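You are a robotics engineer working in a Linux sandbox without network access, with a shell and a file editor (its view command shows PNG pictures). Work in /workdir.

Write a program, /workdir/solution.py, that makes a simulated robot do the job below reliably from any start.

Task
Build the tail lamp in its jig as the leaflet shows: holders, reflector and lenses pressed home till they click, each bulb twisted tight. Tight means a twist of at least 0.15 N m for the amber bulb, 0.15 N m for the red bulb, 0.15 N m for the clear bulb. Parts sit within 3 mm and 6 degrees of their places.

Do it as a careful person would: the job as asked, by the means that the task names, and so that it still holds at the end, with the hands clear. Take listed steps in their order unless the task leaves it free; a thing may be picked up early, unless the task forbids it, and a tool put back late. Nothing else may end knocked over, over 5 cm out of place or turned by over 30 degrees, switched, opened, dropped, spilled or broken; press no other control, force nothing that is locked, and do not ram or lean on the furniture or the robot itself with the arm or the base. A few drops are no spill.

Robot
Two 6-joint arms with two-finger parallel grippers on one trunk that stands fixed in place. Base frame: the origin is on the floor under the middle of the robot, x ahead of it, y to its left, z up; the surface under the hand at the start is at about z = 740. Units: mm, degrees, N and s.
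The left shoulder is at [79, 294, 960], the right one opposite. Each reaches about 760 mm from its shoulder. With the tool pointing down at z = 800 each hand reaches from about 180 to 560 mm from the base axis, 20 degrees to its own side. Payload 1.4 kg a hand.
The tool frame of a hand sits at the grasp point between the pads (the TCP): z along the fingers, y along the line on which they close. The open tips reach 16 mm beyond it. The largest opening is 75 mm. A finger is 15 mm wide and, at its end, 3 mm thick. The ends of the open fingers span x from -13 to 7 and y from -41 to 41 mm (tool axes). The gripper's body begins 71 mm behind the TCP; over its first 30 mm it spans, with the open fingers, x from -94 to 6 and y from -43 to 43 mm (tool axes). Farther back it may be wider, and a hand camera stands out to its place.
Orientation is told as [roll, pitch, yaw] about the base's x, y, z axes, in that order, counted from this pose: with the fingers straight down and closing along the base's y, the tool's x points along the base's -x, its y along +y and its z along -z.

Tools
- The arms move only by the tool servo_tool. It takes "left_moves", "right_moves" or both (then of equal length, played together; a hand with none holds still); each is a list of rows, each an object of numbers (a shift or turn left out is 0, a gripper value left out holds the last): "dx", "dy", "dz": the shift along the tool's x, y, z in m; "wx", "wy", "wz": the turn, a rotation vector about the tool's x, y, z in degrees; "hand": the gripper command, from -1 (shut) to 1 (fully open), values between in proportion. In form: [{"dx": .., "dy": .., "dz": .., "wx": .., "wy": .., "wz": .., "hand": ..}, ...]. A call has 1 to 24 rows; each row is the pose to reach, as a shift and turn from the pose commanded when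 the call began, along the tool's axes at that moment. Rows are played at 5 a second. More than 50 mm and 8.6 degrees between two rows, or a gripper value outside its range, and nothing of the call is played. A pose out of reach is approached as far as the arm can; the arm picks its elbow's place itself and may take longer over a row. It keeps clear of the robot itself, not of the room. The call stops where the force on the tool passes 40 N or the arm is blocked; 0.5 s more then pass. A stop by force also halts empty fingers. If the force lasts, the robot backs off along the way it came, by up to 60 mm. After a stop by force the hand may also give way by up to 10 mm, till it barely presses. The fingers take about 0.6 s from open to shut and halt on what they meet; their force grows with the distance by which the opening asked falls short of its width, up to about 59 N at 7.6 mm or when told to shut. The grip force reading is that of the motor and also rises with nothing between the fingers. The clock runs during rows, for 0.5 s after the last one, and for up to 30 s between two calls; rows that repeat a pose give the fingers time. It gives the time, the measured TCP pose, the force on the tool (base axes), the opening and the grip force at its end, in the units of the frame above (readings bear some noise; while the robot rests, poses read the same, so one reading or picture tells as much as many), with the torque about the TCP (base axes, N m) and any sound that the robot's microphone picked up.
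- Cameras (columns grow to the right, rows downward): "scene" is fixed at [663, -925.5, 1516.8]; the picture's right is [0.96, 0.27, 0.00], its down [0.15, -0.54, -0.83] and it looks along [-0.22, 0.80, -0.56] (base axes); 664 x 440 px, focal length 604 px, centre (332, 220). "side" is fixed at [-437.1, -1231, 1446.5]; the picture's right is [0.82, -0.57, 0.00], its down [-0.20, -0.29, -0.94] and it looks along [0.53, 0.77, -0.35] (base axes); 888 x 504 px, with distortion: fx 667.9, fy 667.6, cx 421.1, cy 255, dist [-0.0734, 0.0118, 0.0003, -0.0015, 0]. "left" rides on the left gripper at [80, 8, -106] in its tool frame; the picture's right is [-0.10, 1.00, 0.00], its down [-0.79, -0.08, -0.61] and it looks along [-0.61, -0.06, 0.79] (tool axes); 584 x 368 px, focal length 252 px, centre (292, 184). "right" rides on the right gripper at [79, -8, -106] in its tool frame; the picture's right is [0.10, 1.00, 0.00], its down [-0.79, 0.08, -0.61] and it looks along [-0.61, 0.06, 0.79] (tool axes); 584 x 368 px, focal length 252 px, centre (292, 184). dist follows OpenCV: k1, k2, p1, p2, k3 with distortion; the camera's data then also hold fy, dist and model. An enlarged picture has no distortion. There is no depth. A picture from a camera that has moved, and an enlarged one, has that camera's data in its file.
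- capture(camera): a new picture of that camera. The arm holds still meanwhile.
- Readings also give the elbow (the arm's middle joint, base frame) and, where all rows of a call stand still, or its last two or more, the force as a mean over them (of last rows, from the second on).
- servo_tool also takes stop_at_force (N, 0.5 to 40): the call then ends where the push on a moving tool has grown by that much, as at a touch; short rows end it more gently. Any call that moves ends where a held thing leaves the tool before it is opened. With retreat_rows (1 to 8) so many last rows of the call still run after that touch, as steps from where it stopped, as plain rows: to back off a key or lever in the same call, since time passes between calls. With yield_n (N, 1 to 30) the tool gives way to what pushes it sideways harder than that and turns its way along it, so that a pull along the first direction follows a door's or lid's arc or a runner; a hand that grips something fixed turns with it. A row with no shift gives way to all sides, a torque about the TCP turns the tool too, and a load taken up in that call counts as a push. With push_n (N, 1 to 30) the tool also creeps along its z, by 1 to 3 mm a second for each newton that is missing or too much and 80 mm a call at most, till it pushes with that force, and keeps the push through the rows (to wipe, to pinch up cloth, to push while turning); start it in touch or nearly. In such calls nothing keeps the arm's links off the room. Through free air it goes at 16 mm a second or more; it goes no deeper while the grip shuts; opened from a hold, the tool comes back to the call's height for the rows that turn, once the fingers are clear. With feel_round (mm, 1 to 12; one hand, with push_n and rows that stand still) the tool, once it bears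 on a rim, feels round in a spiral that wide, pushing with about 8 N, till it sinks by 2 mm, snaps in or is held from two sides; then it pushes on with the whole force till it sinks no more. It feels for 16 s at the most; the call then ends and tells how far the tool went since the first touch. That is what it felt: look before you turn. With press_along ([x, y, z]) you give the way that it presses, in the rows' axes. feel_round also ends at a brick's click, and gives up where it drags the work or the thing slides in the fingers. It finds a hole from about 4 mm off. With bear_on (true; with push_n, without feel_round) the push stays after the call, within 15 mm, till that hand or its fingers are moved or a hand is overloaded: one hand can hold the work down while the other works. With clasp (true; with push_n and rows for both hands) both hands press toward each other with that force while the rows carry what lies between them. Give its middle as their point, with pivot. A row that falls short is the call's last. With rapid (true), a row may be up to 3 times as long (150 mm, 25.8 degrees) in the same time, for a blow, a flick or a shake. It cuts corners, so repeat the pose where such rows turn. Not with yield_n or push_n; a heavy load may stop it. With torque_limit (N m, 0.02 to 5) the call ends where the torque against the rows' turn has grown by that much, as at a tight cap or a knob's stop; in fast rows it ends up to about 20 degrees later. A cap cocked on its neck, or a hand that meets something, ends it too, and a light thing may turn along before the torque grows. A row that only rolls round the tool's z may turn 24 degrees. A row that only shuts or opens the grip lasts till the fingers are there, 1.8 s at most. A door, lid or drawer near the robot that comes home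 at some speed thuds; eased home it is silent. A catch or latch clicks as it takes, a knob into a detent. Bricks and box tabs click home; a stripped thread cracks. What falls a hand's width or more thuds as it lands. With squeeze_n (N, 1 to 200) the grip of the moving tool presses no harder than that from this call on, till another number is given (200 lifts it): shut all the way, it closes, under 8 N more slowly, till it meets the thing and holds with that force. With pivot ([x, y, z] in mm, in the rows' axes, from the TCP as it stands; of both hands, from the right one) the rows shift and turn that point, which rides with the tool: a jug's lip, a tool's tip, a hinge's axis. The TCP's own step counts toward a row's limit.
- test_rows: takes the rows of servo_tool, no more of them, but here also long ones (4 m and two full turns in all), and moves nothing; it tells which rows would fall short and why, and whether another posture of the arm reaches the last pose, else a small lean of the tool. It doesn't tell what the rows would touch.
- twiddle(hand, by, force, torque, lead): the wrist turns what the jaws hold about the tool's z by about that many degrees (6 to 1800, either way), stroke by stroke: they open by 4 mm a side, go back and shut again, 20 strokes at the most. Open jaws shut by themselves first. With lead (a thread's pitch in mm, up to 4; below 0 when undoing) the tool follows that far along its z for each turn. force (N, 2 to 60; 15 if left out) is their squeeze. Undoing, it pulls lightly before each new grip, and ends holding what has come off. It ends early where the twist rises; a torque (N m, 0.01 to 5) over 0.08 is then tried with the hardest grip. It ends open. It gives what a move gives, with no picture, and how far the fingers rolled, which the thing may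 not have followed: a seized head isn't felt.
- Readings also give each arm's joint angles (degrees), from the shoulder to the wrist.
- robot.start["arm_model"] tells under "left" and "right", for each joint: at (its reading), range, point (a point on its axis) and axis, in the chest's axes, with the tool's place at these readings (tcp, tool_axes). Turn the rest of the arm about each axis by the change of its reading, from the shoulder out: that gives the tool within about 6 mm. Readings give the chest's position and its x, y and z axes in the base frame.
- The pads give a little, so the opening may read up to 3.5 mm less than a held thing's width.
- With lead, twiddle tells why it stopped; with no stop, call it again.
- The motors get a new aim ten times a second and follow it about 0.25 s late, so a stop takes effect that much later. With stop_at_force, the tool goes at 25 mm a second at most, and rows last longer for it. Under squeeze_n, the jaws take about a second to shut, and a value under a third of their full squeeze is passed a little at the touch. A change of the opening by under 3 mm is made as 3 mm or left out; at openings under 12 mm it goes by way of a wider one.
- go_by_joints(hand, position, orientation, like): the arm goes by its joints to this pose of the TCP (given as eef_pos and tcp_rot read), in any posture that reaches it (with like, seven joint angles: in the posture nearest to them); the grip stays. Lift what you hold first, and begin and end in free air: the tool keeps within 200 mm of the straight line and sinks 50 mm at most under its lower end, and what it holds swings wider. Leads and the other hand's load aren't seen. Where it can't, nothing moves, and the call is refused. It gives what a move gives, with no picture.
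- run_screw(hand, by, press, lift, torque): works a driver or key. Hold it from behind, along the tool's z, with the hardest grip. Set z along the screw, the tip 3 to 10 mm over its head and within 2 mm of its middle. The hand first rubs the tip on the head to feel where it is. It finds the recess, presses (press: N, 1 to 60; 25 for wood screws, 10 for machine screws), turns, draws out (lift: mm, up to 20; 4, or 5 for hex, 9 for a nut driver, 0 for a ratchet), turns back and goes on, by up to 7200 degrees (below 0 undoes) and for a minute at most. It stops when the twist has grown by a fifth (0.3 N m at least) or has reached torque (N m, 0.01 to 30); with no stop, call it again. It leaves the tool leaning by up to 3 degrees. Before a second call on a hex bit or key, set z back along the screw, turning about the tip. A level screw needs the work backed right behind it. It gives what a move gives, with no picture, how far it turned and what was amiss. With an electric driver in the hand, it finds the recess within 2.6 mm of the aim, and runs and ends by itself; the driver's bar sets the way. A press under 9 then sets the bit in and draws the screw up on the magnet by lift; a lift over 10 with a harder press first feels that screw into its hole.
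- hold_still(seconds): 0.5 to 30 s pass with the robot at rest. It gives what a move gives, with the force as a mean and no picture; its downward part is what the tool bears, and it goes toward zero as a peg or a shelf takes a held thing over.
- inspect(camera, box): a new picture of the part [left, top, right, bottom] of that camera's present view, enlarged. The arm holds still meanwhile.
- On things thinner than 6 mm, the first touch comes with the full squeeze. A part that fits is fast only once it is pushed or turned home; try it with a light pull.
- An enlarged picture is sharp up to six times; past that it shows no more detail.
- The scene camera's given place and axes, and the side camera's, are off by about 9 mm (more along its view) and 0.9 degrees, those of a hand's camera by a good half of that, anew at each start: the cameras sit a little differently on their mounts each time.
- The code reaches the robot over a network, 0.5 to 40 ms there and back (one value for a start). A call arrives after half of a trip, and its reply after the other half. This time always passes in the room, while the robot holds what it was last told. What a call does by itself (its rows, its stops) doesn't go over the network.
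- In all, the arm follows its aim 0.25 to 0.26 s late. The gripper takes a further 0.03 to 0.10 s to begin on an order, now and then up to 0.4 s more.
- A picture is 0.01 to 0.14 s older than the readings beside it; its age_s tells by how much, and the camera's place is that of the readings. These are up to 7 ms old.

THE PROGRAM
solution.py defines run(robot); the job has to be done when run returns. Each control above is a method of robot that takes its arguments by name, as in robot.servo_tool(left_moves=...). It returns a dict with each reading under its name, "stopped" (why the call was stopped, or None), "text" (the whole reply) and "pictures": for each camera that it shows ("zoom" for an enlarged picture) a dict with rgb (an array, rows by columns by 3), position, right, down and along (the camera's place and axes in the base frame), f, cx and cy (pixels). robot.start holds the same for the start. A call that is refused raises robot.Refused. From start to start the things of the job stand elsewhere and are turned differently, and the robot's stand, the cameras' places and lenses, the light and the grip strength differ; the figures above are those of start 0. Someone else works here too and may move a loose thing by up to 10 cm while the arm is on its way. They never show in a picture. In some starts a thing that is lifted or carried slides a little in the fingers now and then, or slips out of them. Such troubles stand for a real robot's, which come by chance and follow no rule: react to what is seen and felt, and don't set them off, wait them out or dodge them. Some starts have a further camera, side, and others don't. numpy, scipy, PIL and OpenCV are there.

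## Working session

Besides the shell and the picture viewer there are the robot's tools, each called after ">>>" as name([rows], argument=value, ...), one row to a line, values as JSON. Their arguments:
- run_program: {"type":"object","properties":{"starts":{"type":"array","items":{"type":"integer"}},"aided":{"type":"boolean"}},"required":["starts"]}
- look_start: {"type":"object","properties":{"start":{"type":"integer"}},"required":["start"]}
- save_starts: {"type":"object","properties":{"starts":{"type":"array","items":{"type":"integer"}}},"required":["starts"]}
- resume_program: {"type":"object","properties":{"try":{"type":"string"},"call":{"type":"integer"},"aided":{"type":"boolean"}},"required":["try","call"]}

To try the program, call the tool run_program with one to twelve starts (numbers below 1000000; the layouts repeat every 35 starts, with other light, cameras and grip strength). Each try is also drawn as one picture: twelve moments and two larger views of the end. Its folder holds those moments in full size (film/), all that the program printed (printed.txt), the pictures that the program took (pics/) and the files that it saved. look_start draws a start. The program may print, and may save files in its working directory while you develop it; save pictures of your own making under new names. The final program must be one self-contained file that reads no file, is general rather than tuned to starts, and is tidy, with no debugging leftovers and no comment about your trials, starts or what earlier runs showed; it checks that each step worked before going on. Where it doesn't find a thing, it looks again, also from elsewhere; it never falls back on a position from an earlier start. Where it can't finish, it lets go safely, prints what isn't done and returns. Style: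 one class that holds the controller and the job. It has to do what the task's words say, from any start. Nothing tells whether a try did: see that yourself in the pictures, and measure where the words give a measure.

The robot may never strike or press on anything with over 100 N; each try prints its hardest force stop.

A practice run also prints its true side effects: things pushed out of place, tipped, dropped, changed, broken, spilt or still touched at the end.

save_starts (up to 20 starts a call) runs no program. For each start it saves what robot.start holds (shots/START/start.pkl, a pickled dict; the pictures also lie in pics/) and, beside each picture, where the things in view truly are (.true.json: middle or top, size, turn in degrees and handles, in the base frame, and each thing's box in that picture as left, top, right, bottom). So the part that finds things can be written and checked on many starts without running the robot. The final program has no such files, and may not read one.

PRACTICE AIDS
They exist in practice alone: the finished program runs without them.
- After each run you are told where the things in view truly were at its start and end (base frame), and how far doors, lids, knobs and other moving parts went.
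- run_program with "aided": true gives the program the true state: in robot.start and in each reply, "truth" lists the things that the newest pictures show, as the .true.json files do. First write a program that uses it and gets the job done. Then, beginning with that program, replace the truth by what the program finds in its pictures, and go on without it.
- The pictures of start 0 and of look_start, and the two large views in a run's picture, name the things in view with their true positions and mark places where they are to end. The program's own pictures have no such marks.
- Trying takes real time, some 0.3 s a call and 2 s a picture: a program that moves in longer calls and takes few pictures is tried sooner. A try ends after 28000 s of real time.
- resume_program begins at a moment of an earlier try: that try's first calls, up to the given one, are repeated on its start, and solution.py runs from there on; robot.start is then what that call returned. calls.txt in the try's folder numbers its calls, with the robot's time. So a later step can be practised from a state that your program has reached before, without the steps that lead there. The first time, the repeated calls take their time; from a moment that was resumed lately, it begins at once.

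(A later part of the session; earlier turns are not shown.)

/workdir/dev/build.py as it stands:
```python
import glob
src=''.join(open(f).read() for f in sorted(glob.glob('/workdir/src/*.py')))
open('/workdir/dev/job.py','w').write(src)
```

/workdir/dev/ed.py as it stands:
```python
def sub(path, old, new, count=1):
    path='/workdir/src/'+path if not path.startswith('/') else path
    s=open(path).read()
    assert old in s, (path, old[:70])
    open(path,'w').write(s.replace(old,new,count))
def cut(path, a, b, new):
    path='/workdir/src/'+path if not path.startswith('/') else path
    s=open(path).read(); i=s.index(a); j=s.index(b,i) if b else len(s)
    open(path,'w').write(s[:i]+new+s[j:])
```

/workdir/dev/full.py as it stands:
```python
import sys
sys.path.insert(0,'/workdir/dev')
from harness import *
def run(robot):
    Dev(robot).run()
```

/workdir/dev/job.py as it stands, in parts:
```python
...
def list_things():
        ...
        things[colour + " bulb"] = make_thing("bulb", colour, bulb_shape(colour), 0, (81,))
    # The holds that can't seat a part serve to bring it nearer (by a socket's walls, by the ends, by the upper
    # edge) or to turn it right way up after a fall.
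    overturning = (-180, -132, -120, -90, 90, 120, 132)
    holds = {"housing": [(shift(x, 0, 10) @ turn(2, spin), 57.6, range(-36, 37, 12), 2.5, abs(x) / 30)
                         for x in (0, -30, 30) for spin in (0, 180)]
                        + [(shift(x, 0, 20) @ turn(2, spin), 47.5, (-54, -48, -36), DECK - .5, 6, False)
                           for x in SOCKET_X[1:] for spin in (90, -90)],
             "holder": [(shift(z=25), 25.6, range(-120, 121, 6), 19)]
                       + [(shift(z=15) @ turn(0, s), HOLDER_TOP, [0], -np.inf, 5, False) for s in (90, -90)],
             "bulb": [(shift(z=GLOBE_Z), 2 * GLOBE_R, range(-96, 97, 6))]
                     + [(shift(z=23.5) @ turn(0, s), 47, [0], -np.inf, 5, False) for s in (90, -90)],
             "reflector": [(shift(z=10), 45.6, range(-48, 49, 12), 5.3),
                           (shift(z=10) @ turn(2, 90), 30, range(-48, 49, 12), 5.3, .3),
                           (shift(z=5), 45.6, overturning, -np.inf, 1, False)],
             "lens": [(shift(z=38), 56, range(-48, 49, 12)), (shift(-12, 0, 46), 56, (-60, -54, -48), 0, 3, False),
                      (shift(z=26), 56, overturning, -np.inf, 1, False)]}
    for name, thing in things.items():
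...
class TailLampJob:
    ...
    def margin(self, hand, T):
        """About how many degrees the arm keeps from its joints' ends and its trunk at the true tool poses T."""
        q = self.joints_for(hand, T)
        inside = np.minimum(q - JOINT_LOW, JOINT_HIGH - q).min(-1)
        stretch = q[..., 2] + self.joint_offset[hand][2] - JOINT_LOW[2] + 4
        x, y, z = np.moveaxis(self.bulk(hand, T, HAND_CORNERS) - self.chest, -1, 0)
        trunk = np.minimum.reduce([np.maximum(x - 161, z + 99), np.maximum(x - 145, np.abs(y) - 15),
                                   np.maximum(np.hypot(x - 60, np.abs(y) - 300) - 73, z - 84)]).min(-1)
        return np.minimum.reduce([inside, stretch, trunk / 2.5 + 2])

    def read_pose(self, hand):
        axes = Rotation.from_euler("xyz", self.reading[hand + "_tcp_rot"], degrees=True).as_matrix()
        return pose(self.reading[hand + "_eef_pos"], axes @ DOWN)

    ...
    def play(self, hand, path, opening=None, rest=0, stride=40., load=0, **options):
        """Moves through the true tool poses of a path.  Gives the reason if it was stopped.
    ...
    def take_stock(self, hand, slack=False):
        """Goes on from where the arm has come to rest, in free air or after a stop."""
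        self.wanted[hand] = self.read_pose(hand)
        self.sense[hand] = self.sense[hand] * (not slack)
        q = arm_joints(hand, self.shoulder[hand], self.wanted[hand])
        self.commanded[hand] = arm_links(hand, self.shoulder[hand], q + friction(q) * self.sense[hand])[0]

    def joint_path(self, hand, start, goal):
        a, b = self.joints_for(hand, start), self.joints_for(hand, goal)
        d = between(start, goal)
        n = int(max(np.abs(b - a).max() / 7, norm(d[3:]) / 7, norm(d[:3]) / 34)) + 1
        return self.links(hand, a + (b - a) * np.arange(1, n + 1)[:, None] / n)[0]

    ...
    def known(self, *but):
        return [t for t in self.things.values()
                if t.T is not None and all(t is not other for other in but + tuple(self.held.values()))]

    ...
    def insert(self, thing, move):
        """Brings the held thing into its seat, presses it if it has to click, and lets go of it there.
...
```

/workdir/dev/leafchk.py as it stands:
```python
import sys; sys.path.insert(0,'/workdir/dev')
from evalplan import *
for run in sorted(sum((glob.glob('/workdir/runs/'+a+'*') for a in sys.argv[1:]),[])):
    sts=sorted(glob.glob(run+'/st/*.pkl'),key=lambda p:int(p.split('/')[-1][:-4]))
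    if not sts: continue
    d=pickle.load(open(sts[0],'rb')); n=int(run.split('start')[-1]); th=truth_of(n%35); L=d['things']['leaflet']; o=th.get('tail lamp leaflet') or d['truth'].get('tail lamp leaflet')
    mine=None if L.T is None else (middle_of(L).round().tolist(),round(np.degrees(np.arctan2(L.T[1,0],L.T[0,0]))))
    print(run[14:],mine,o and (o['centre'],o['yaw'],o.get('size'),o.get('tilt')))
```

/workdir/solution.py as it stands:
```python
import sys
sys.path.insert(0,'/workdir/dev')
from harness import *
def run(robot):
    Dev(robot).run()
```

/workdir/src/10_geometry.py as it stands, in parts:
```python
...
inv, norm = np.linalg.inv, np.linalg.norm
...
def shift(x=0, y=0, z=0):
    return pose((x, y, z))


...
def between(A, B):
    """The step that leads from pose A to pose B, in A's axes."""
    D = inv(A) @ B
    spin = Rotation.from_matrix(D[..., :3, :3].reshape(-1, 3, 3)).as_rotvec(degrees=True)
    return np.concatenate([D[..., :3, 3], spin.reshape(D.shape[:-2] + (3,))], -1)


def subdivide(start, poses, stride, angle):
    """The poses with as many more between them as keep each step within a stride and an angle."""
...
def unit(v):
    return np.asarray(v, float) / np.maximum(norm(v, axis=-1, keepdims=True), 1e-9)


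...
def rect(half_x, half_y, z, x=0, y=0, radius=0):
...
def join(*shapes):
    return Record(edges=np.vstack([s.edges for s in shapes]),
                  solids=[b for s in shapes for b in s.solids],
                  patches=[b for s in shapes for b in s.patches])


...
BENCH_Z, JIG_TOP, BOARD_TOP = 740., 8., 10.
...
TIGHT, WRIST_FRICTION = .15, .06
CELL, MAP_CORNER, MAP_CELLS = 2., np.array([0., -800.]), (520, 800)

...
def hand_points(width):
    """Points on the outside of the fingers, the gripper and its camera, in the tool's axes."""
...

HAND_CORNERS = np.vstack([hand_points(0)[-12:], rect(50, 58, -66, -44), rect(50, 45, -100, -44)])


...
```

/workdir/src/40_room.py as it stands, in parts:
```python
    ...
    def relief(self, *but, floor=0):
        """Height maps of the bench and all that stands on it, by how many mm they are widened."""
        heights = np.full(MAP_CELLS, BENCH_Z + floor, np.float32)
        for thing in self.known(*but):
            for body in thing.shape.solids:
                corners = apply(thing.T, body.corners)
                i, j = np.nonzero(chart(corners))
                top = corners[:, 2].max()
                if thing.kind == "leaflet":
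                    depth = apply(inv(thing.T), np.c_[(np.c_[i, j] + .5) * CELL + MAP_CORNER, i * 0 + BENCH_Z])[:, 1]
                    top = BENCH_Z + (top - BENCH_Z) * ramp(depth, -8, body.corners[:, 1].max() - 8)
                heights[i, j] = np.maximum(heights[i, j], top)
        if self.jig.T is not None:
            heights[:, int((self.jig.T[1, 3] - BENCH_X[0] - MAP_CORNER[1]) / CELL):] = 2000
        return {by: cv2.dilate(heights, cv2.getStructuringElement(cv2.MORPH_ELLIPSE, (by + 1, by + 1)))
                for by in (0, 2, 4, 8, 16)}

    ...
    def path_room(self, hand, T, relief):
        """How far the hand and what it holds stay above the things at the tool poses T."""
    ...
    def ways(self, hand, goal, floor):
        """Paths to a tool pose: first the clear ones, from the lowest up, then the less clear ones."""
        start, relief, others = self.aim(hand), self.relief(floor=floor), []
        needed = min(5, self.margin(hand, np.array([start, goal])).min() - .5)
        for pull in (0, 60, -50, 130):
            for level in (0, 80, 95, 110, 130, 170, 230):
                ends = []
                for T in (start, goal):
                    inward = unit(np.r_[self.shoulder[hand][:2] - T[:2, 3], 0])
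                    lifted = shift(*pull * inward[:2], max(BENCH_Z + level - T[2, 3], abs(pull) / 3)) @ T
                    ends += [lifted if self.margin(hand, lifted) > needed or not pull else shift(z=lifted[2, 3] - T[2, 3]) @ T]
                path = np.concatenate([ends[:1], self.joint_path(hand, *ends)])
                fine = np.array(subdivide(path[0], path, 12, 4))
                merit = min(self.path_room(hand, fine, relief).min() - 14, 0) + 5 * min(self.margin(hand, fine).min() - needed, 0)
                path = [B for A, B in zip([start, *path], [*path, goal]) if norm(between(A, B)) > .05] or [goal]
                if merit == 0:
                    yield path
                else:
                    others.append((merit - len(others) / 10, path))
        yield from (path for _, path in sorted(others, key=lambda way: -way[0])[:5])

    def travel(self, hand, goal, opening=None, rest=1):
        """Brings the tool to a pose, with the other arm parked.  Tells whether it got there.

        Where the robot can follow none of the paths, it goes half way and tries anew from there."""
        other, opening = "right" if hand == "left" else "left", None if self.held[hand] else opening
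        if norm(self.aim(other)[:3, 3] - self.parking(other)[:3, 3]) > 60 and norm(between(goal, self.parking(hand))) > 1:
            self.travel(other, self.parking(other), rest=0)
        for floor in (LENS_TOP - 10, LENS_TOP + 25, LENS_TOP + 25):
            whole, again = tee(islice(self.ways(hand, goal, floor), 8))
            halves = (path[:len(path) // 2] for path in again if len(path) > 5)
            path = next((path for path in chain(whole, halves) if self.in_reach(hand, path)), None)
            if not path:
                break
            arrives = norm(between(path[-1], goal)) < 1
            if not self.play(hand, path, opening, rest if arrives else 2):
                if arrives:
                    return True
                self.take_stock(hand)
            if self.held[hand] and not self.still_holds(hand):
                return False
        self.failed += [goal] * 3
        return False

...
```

View /tmp/m.png

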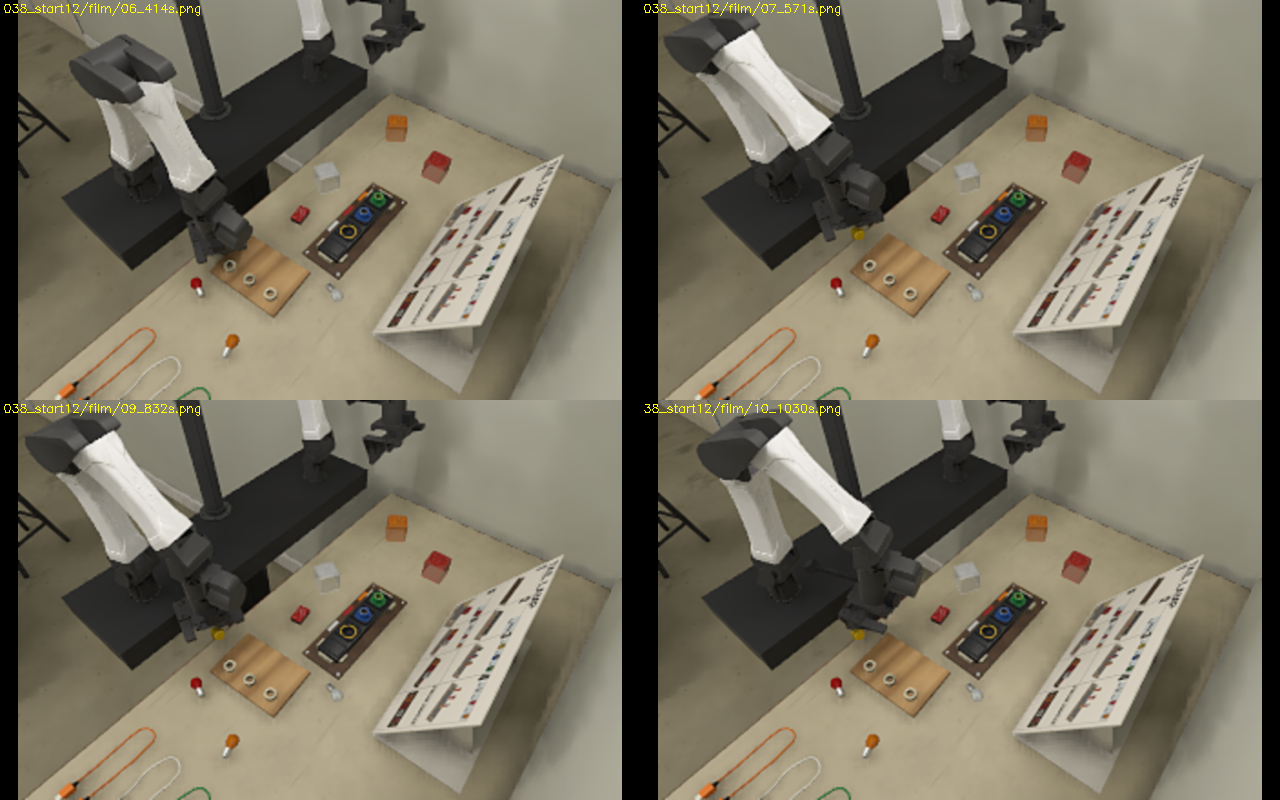

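```bash
cd /workdir; n=$(grep -n "passed its limit" runs/038_start17/log.txt | head -1 | cut -d: -f1); sed -n "$((n-12)),$((n+22))p" runs/038_start17/log.txt | cut -c1-260; sed -i "s/d\['truth'\].get/d.get('truth',{}).get/" dev/leafchk.py; cd dev; OMP_NUM_THREADS=1 python3 leafchk.py 038 036 035 034 2>&1 | tail -22
```

```text
= set_down yellow holder -> None #83 t115
 plan amber bulb right lean-96 cost10.4 final=False skew0 to[291.4 -43.5 759.9]
  #85 t118 r9  at[ 537.2 -183.6  836.8] F[-1.3 -0.5  1.3] M-0.01 w75.0 g0 
 accept amber bulb True q0.66 at[ 565.4 -183.1  746.6] tilt91 err[ 4.4 -2.1 -7.4] ttilt99 #86
= locate amber bulb -> True #86 t118
 plan amber bulb right lean-96 cost47.0 final=False skew-13 to[291.4 -43.5 759.9]
  #88 t125 r24  at[ 568.1 -187.5  816.6] F[-2.8 -2.  -0.1] M0.01 w75.0 g0 
  #89 t127 r11  at[ 573.2 -186.5  808.7] F[-18.2  -3.8  -2.9] M0.02 w75.0 g0 
 refit amber bulb q0.08 found0.23 col0.36 n162 d[1.9 3.2 0.4] rot[1.5 0.  0.2] #90 true[561.0, -181.0, 754.0] tilt99 mine[ 567.3 -179.9  746.9]
= pick amber bulb -> False #90 t127
 plan amber bulb right lean-96 cost47.0 final=False skew-13 to[291.4 -43.5 759.9]
  #92 t134 r24  at[ 512.7 -193.1  858. ] F[-2.2 -1.  -0.4] M0.0 w75.0 g0 
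  #93 t138 r18  at[ 562.  -181.3  821. ] F[2.5 0.3 0.2] M0.03 w75.0 g0 stops so far: 1, the hardest at 40 N | stopped in row 18 (right hand): the force on the tool passed its limit at 40 N (the readings are from after the stop); the commanded pose is now the m
  #95 t143 r24  at[ 561.2 -182.7  842.6] F[-3.7 -0.1 -0.1] M-0.03 w75.0 g0 stops so far: 1, the hardest at 40 N
  #96 t146 r8  at[ 562.  -182.5  840.9] F[-3.9 -0.3 -0.4] M0.02 w75.0 g0 stops so far: 1, the hardest at 40 N
 accept amber bulb True q0.63 at[ 573.3 -179.5  748.6] tilt82 err[12.3  1.5 -5.4] ttilt99 #97
= locate amber bulb -> True #97 t146
 plan amber bulb right lean-90 cost11.0 final=False skew0 to[291.8 -42.9 760.2]
  #99 t149 r11  at[ 567.9 -185.5  794.5] F[-0.8  0.  -1.5] M-0.02 w75.0 g0 stops so far: 2, the hardest at 40 N | stopped in row 11 (right hand): the force on the tool passed its limit at 40 N (the readings are from after the stop); the commanded pose is now t
  #101 t154 r24  at[ 583.  -183.1  822.3] F[-2.9 -1.1  0.2] M0.03 w75.0 g0 stops so far: 2, the hardest at 40 N
  #102 t156 r6  at[ 582.7 -182.8  822.5] F[-1.9 -1.1  0. ] M0.01 w75.0 g0 stops so far: 2, the hardest at 40 N
 refit amber bulb q0.43 found0.64 col0.68 n159 d[-1.4 -1.  -0.2] rot[-6.8  0.1  1. ] #103 true[561.0, -181.0, 754.0] tilt99 mine[ 572.  -180.5  748.4]
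  #104 t158 r4 stop12 at[ 581.5 -183.6  784.4] F[ 0.3 -0.6  0.7] M-0.02 w36.0 g0 stops so far: 2, the hardest at 40 N
  #105 t160 r2 stop12 at[ 579.  -183.3  790.6] F[3.3 0.6 0. ] M0.01 w36.0 g0 stops so far: 2, the hardest at 40 N
  #106 t160 r2 stop12 at[ 580.1 -183.   790.3] F[ 2.9  0.1 -0.8] M-0.01 w36.0 g0 stops so far: 2, the hardest at 40 N
  #107 t162 r2 stop12 at[ 578.5 -183.9  785.9] F[-2.8  0.3 -0.7] M0.01 w36.0 g0 stops so far: 2, the hardest at 40 N
  #108 t164 r7 stop10 at[ 576.7 -184.   754.2] F[-2.4 -0.8 -0.5] M0.0 w36.0 g0 stops so far: 2, the hardest at 40 N
 lower left-3.6 None
  #109 t165 r2 stop12 at[ 578.8 -183.6  758.8] F[ 2.9  1.2 -1. ] M0.01 w36.0 g0 stops so far: 2, the hardest at 40 N
  #110 t166 r1 sque50.0 at[ 577.8 -183.6  758.7] F[3.9 0.5 0.6] M0.02 w23.7 g54 stops so far: 2, the hardest at 40 N
  #111 t169 r14  at[ 573.2 -184.3  813.4] F[-17.8  -4.6  -3.3] M0.01 w23.7 g55 stops so far: 2, the hardest at 40 N
= pick amber bulb -> True #111 t169
  #113 t174 r24  at[367.6 -93.5 850.7] F[ 2.2  0.6 -0.4] M-0.01 w23.7 g53 stops so far: 2, the hardest at 40 N
  #114 t178 r13  at[290.  -43.2 820.7] F[-1.  -1.4  0.7] M-0.02 w23.7 g54 stops so far: 2, the hardest at 40 N
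 refit amber bulb q0.35 found0.49 col0.71 n122 d[-1.4 -3.4  1.6] rot[-1.4  0.7 -0.2] #115 true[286.0, -58.0, 812.0] tilt100 mine[285.3 -52.4 812.3]
038_start11 ([672.0, 107.0, 872.0], -86) ([674.0, 111.0, 873.0], -87.0, [420.0, 193.0, 265.0], 0)
038_start12 ([714.0, 14.0, 872.0], -86) ([715.0, 15.0, 873.0], -86.0, [420.0, 193.0, 265.0], 0)
038_start13 ([830.0, 46.0, 872.0], -86) None
038_start14 ([771.0, 171.0, 872.0], -94) None
038_start15 ([724.0, 88.0, 872.0], -86) None
038_start17 ([788.0, -86.0, 872.0], -94) None
038_start18 ([739.0, 110.0, 872.0], -88) None
038_start7 ([783.0, -119.0, 872.0], -80) ([783.0, -108.0, 873.0], -82.0, [420.0, 193.0, 265.0], 0)
```

```bash
cd /workdir; a=$(grep -n "= pick reflector" runs/038_start7/log.txt | head -1 | cut -d: -f1); sed -n "$((a+1)),$((a+75))p" runs/038_start7/log.txt | grep -v "refit" | cut -c1-150
```

```text
  #405 t523 r13  at[498.1 -99.4 820.2] F[0.6 0.4 0.5] M-0.03 w45.0 g55 
 lineup reflector est[-0.3 -3.9 34.2] tilt1 err[ 0.9 -1.9 -0.6] ttilt3 #406
  #407 t524 r2 stop12 at[498.3 -96.6 820.2] F[ 1.2  0.4 -0.5] M-0.05 w45.0 g56 
  #408 t526 r3 stop12 at[499.2 -96.1 798.2] F[ 0.2 -0.3  0.6] M-0.02 w45.0 g54 
 lineup reflector est[ 1.   1.1 13. ] tilt1 err[ 0.3 -1.9  0.2] ttilt1 #409
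  #410 t527 r2 stop12 at[499.  -96.7 790.6] F[-0.3 -0.1 -0.5] M-0.01 w45.0 g55 
  #411 t528 r4 stop10 at[498.3 -95.5 790.5] F[-1.3 -0.7  4.6] M-0.01 w45.0 g55 stopped in row 4 (right hand): FORCE
  #412 t530 r3 stop10 at[498.4 -95.6 790.2] F[-1.6 -1.6  4.1] M0.0 w45.0 g55 stopped in row 3 (right hand): FORCE
 lower left9.6 reflector
  #413 t530 r2  at[498.  -96.5 787.6] F[-2.5 -2.7 13.9] M-0.02 w45.0 g55 
  #414 t532 r2  at[497.4 -96.8 786.1] F[-1.8 -2.5 19. ] M0.07 w45.0 g55 
  #415 t532 r2  at[497.3 -96.9 785. ] F[-1.8 -3.  24.6] M-0.09 w45.0 g55 
  #416 t533 r2  at[494.9 -97.9 783.2] F[-2.2 -2.2 27. ] M-0.03 w45.0 g55 
  #417 t534 r2  at[493.3 -98.2 778.9] F[ 0.  -2.2 27.5] M0.07 w45.0 g55 
  #418 t535 r2  at[492.9 -99.5 774.8] F[-0.1 -1.3 35. ] M0.07 w45.0 g55 
  #419 t538 r3 stop12 at[497.5 -98.6 792.9] F[-0.2 -0.5 -1.6] M-0.02 w45.0 g54 
 lineup reflector est[-0.8 -1.9  7.4] tilt9 err[ 0.4 -0.9  0.6] ttilt6 #420
  #421 t539 r2  at[498.3 -98.5 818.5] F[ 0.9 -0.6 -1.2] M-0.03 w45.0 g55 
  #422 t540 r3 stop12 at[498.2 -94.4 820.3] F[-3.6 -1.2 -0.1] M0.0 w45.0 g55 
  #423 t542 r3 stop12 at[498.3 -94.2 796.9] F[ 0.1 -0.7  0.6] M0.02 w45.0 g55 
 lineup reflector est[ 0.   1.3 12.2] tilt1 err[ 0.2 -0.7  0.4] ttilt1 #424
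  #425 t543 r2 stop12 at[498.4 -95.7 790.8] F[-0.5  0.3  0.4] M0.06 w45.0 g55 
  #426 t544 r4 stop10 at[498.9 -93.9 790.4] F[-2.1  0.3  0.6] M0.03 w45.0 g54 stopped in row 3 (right hand): FORCE
  #427 t546 r3 stop10 at[498.8 -94.5 790. ] F[-1.3 -1.  -0.3] M0.01 w45.0 g54 stopped in row 2 (right hand): FORCE
 lower left9.3 reflector
  #428 t546 r2  at[497.9 -94.4 787.2] F[-1.6 -2.  12.6] M0.0 w45.0 g55 
  #429 t547 r2  at[497.6 -95.3 785.4] F[-0.4 -1.7 16.4] M0.07 w45.0 g55 
  #430 t548 r2  at[496.8 -95.3 783.9] F[ 1.1 -2.8 22.7] M0.09 w44.6 g55 
  #431 t549 r2  at[496.4 -95.5 782.7] F[-2.3 -2.6 25.6] M0.03 w44.6 g55 
  #432 t550 r2  at[494.1 -96.3 779.2] F[-1.9 -3.2 27.4] M0.09 w44.6 g55 
  #433 t551 r2  at[492.9 -97.2 775.6] F[-2.9 -3.  31.6] M0.05 w44.6 g55 
  #434 t552 r2  at[497.3 -94.4 784.5] F[ 1.3 -0.7 16.5] M0.04 w44.6 g55 stops so far: 1, the hardest at 41 N | stopped in row 2 (right hand): the forc
  #435 t554 r2 stop12 at[497.7 -94.9 787.9] F[ 1.8 -0.3  2. ] M0.0 w44.6 g55 stops so far: 1, the hardest at 41 N
  #436 t554 r2 stop12 at[496.6 -98.3 791.5] F[-0.1  0.2 -0.9] M0.02 w44.6 g55 stops so far: 1, the hardest at 41 N
  #437 t556 r2 stop12 at[495.9 -97.1 793.2] F[ 1.2 -0.6 -1.4] M0.02 w44.6 g55 stops so far: 1, the hardest at 41 N
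  #439 t557 r3  at[496.9 -96.1 825.2] F[-0.3 -0.7 -0.7] M-0.01 w44.6 g54 stops so far: 1, the hardest at 41 N
 SLID reflector [-4.5 -0.6  2.6 -0.6 15.4 -0.5] #440
 lineup reflector est[-1.5 -1.8 40. ] tilt9 err[ 0.8 -1.8  0.2] ttilt6 #440
  #441 t558 r3 stop12 at[497.6 -92.  818. ] F[-2.1 -0.9  0.1] M0.04 w44.6 g55 stops so far: 1, the hardest at 41 N
  #442 t560 r3 stop12 at[496.5 -92.3 794.7] F[0.6 0.4 0.7] M0.01 w44.6 g54 stops so far: 1, the hardest at 41 N
 lineup reflector est[-1.4  0.9 10.6] tilt2 err[ 0.8 -1.1  0.8] ttilt1 #443
  #444 t562 r2 stop12 at[496.7 -92.  789.6] F[-0.9  0.7  4.3] M0.02 w44.6 g55 stops so far: 1, the hardest at 41 N
  #445 t563 r4 stop10 at[496.9 -92.4 789.4] F[-2.1 -0.7  4. ] M0.02 w44.6 g55 stops so far: 1, the hardest at 41 N | stopped in row 4 (right hand): FO
  #446 t564 r3 stop10 at[496.8 -92.  789.4] F[-0.5 -0.4  4.9] M-0.01 w44.6 g56 stops so far: 1, the hardest at 41 N | stopped in row 3 (right hand): F
 lower left10.0 reflector
  #447 t565 r2  at[495.9 -92.5 787.2] F[ 1.5  0.1 15.4] M0.0 w44.6 g55 stops so far: 1, the hardest at 41 N
  #448 t566 r2  at[495.2 -91.9 786.4] F[ 1.5  0.4 20.7] M-0.01 w44.6 g55 stops so far: 1, the hardest at 41 N
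  #449 t567 r2  at[495.3 -92.5 785.4] F[-2.4 -0.8 21.4] M0.04 w44.6 g54 stops so far: 1, the hardest at 41 N
  #450 t568 r2  at[493.3 -93.2 783.5] F[-1.2 -0.8 26.5] M0.01 w44.6 g56 stops so far: 1, the hardest at 41 N
  #451 t569 r2  at[492.2 -93.5 780.5] F[-1.9 -1.6 27.5] M0.03 w44.6 g54 stops so far: 1, the hardest at 41 N
  #452 t570 r2  at[491.1 -93.7 777.5] F[-2.6 -2.3 33. ] M0.01 w44.6 g55 stops so far: 1, the hardest at 41 N
  #453 t571 r2  at[496.3 -93.1 786.3] F[ 0.3 -0.8 14.9] M-0.01 w45.0 g55 stops so far: 2, the hardest at 41 N | stopped in row 2 (right hand): the for
  #454 t572 r2 stop12 at[497.  -93.9 788.5] F[-1.7  0.6  4.8] M-0.04 w45.0 g55 stops so far: 2, the hardest at 41 N
  #455 t573 r2 stop12 at[494.7 -94.5 790.5] F[-0.7 -1.5 -0.3] M-0.03 w45.0 g55 stops so far: 2, the hardest at 41 N
  #456 t574 r2 stop12 at[498.8 -92.5 795.1] F[-0.7  0.3 -1.1] M0.02 w45.0 g56 stops so far: 2, the hardest at 41 N
 lineup reflector est[ 0.3  1.7 10.8] tilt4 err[ 0.5 -1.3  1. ] ttilt1 #457
  #458 t575 r2  at[498.2 -92.1 824.5] F[ 1.6  0.5 -1.2] M0.02 w45.0 g55 stops so far: 2, the hardest at 41 N
= insert reflector -> False #458 t575
= install reflector -> False #458 t575
```

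```bash
cd /workdir; for s in 11 15 17; do echo == $s; grep -B6 "= tighten" runs/038_start$s/log.txt | grep "tighten\|M0\.[2-9]" | cut -c1-120 | tail -12; done; grep -h "bulb" runs/038_start17/printed.txt | head
```

```text
== 11
  #237 t316 l2  at[443.5  87.2 808.2] F[-0.6  2.5 22.1] M0.25 w23.7 g55 
= tighten amber bulb -> True #240 t319
  #283 t380 r2  at[443.1  18.  809.6] F[-1.2  0.7 23. ] M0.27 w23.7 g55 
= tighten red bulb -> True #286 t383
  #327 t449 r2  at[445.3 -45.3 808.2] F[-0.2  1.7 24.7] M0.21 w23.5 g55 
  #328 t450 r2  at[445.6 -45.1 808.2] F[-1.4  1.5 24.3] M0.29 w23.5 g55 
= tighten clear bulb -> True #331 t453
== 15
  #262 t346 l2  at[443.5 184.7 809.9] F[ 1.9  0.8 22.9] M0.23 w24.0 g50 
= tighten amber bulb -> True #265 t348
  #305 t403 l2  at[442.9 124.5 810.3] F[ 1.9 -0.5 24. ] M0.26 w23.8 g50 
= tighten red bulb -> True #308 t405
  #386 t514 l2  at[443.4  62.6 812.7] F[ 0.2  0.6 19.6] M0.23 w23.8 g50 
= tighten clear bulb -> True #389 t517
== 17
  #287 t393 l2  at[494.4  40.9 804.5] F[-1.6  2.1 24.2] M0.22 w23.8 g54 stops so far: 2, the hardest at 40 N
  #288 t394 l2  at[494.8  40.9 804.9] F[-2.3  2.9 23.9] M0.28 w23.8 g54 stops so far: 2, the hardest at 40 N
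= tighten amber bulb -> True #291 t397
  #332 t455 r2  at[493.9 -29.6 805.7] F[-0.6  0.9 21.4] M0.22 w23.8 g54 stops so far: 2, the hardest at 40 N
  #333 t456 r2  at[493.6 -29.6 805.9] F[-0.8  0.8 20.8] M0.27 w23.8 g54 stops so far: 2, the hardest at 40 N
= tighten red bulb -> True #337 t460
  #399 t542 r2  at[495.4 -93.4 806.7] F[ 0.9  2.  22.7] M0.2 w23.7 g54 stops so far: 2, the hardest at 40 N
  #400 t543 r2  at[496.2 -93.  807.7] F[-1.5  1.6 21.3] M0.27 w23.7 g54 stops so far: 2, the hardest at 40 N
  #401 t544 r2  at[497.2 -92.1 811.8] F[0.9 1.9 6.6] M0.2 w23.7 g54 stops so far: 2, the hardest at 40 N
= tighten clear bulb -> True #404 t547
```

```bash
cd /workdir; cp -r src src_bak5; cd dev; python3 - <<'E'
from ed import *
sub('15_things.py','''             "holder": [(shift(z=25), 25.6, range(-120, 121, 6), 19)]
''','''             "holder": [(shift(z=25), 25.6, range(-72, 73, 6), 19),
                        (shift(z=25), 29.5, [s * lean for s in (-1, 1) for lean in range(78, 121, 6)], 19, 0, False)]
''')
sub('10_geometry.py','''HAND_CORNERS = np.vstack([hand_points(0)[-12:], rect(50, 58, -66, -44), rect(50, 45, -100, -44)])
''','''HAND_CORNERS = np.vstack([hand_points(0)[-12:], rect(50, 45, -100, -44), rect(50, 63, -60, -44),
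                          rect(38, 57.5, -35, -32), rect(19.5, 45.5, -11, -13.5), rect(5.4, 40.5, 16, .8)])
''')
sub('10_geometry.py','''CELL, MAP_CORNER''','''SLAB_FRONT, SLAB_TOP = 161., -99.
CELL, MAP_CORNER''')
cut('20_arms.py','''        trunk = np.minimum.reduce([np.maximum(x - 161''','''    def read_pose''','''        slab = np.maximum(x - SLAB_FRONT, z - SLAB_TOP).min(-1)
        posts = np.minimum(np.maximum(x - 145, np.abs(y) - 15), np.maximum(np.hypot(x - 60, np.abs(y) - 300) - 73, z - 84))
        return np.minimum.reduce([inside, stretch, slab - 5, posts.min(-1) / 2.5 + 2])

''')
sub('40_room.py','''        for thing in self.known(*but):
''','''        heights[:int((self.chest[0] + SLAB_FRONT - 8) / CELL)] = self.chest[2] + SLAB_TOP - 8
        for thing in self.known(*but):
''')
cut('40_room.py','''        needed = min(5, self.margin''','''        yield from''','''        needed = min(5, self.margin(hand, np.array([start, goal])).min() - .5)
        rooms = np.insert(np.minimum(self.path_room(hand, np.array([start, goal]), relief) - 1, 14), 1, 14)
        for pull in (0, 60, -50, 130):
            for level in (0, 80, 95, 110, 130, 170, 230):
                ends = []
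                for T in (start, goal):
                    inward = unit(np.r_[self.shoulder[hand][:2] - T[:2, 3], 0])
                    lifted = shift(*pull * inward[:2], max(BENCH_Z + level - T[2, 3], abs(pull) / 3)) @ T
                    ends += [lifted if self.margin(hand, lifted) > needed or not pull else shift(z=lifted[2, 3] - T[2, 3]) @ T]
                legs = [[start, ends[0]], [ends[0], *self.joint_path(hand, *ends)], subdivide(ends[1], [ends[1], goal], 22, 7)]
                merit = 0
                for leg, room in zip(legs, rooms):
                    fine = np.array(subdivide(leg[0], leg, 12, 4))
                    merit += min(self.path_room(hand, fine, relief).min() - room, 0) + 5 * min(self.margin(hand, fine).min() - needed, 0)
                path = [B for leg in legs for A, B in zip(leg, leg[1:]) if norm(between(A, B)) > .05] or [goal]
                if merit == 0:
                    yield path
                else:
                    others.append((merit - len(others) / 10, path))
''')
sub('40_room.py','''            if not self.play(hand, path, opening, rest if arrives else 2):
                if arrives:
                    return True
                self.take_stock(hand)
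''','''            if self.play(hand, path, opening, rest if arrives else 2):
                self.failed.append(goal)
            elif arrives:
                return True
            else:
                self.take_stock(hand)
''')
E
python3 build.py; sed -n '/def ways/,/def parking/p' job.py | head -60; (OMP_NUM_THREADS=1 python3 evalplan.py $(seq 0 17) > /tmp/ep_a.txt 2>&1 &  OMP_NUM_THREADS=1 python3 evalplan.py $(seq 18 34) > /tmp/ep_b.txt 2>&1; wait); cat /tmp/ep_a.txt /tmp/ep_b.txt | python3 -c "
import sys,re
for l in sys.stdin:
    w=l.split(); print(w[0],' '.join(x for x in w[2:] if float(x.split('=')[-1])>18))"
```

```text
    def ways(self, hand, goal, floor):
        """Paths to a tool pose: first the clear ones, from the lowest up, then the less clear ones."""
        start, relief, others = self.aim(hand), self.relief(floor=floor), []
        needed = min(5, self.margin(hand, np.array([start, goal])).min() - .5)
        rooms = np.insert(np.minimum(self.path_room(hand, np.array([start, goal]), relief) - 1, 14), 1, 14)
        for pull in (0, 60, -50, 130):
            for level in (0, 80, 95, 110, 130, 170, 230):
                ends = []
                for T in (start, goal):
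                    inward = unit(np.r_[self.shoulder[hand][:2] - T[:2, 3], 0])
                    lifted = shift(*pull * inward[:2], max(BENCH_Z + level - T[2, 3], abs(pull) / 3)) @ T
                    ends += [lifted if self.margin(hand, lifted) > needed or not pull else shift(z=lifted[2, 3] - T[2, 3]) @ T]
                legs = [[start, ends[0]], [ends[0], *self.joint_path(hand, *ends)], subdivide(ends[1], [ends[1], goal], 22, 7)]
                merit = 0
                for leg, room in zip(legs, rooms):
                    fine = np.array(subdivide(leg[0], leg, 12, 4))
                    merit += min(self.path_room(hand, fine, relief).min() - room, 0) + 5 * min(self.margin(hand, fine).min() - needed, 0)
                path = [B for leg in legs for A, B in zip(leg, leg[1:]) if norm(between(A, B)) > .05] or [goal]
                if merit == 0:
                    yield path
                else:
                    others.append((merit - len(others) / 10, path))
        yield from (path for _, path in sorted(others, key=lambda way: -way[0])[:5])

    def travel(self, hand, goal, opening=None, rest=1):
        """Brings the tool to a pose, with the other arm parked.  Tells whether it got there.

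        Where the robot can follow none of the paths, it goes half way and tries anew from there."""
        other, opening = "right" if hand == "left" else "left", None if self.held[hand] else opening
        if norm(self.aim(other)[:3, 3] - self.parking(other)[:3, 3]) > 60 and norm(between(goal, self.parking(hand))) > 1:
            self.travel(other, self.parking(other), rest=0)
        for floor in (LENS_TOP - 10, LENS_TOP + 25, LENS_TOP + 25):
            whole, again = tee(islice(self.ways(hand, goal, floor), 8))
            halves = (path[:len(path) // 2] for path in again if len(path) > 5)
            path = next((path for path in chain(whole, halves) if self.in_reach(hand, path)), None)
            if not path:
                break
            arrives = norm(between(path[-1], goal)) < 1
            if self.play(hand, path, opening, rest if arrives else 2):
                self.failed.append(goal)
            elif arrives:
                return True
            else:
                self.take_stock(hand)
            if self.held[hand] and not self.still_holds(hand):
                return False
        self.failed += [goal] * 3
        return False

    def parking(self, hand):
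0 bHO:r54/48=19
1 
2 
3 aBU>:r-96/21=38 rBU>:r84/15=32 rLE>:l-54/54=21
4 yHO>:r-120/18=36 yHO:r-60/42=30 cLE>:l36/36s=21
5 cBU>:r84/15=25
6 
7 
8 
9 
10 
11 
12 gHO>:l84/18=33 gHO:l54/48=27 yHO>:r-84/18=40 yHO:r-60/42=34
13 cBU>:r-66/15s=23 rLE>:l-54/54=21
14 
15 
16 gHO:r6/6=99 cBU>:l84/15=27
17 cBU>:r96/17=30
18 gHO:r-60/42=34 yHO>:r102/0=35 yHO:r-60/42=30 cBU>:r90/9s=24
19 cBU>:r96/15s=22
20 
21 
22 
23 aBU>:r42/39s=22
24 bHO>:l102/0=35 bHO:l-60/42=30
25 aBU>:l-72/9s=23
26 cBU>:l-96/15s=22
27 cBU>:r-96/21=36
28 hHO>:l-48/48=25
29 aBU>:l96/21s=42
30 
31 
32 bHO>:l-108/6=41 bHO:l-60/42=30 rLE>:r-48/48=24
33 bHO>:r102/0=24 bHO:r54/48=19
34 rBU>:r96/21=31
```

```bash
cd /workdir; python3 dev/build.py; cp dev/full.py solution.py
```

```text
(no output)
```

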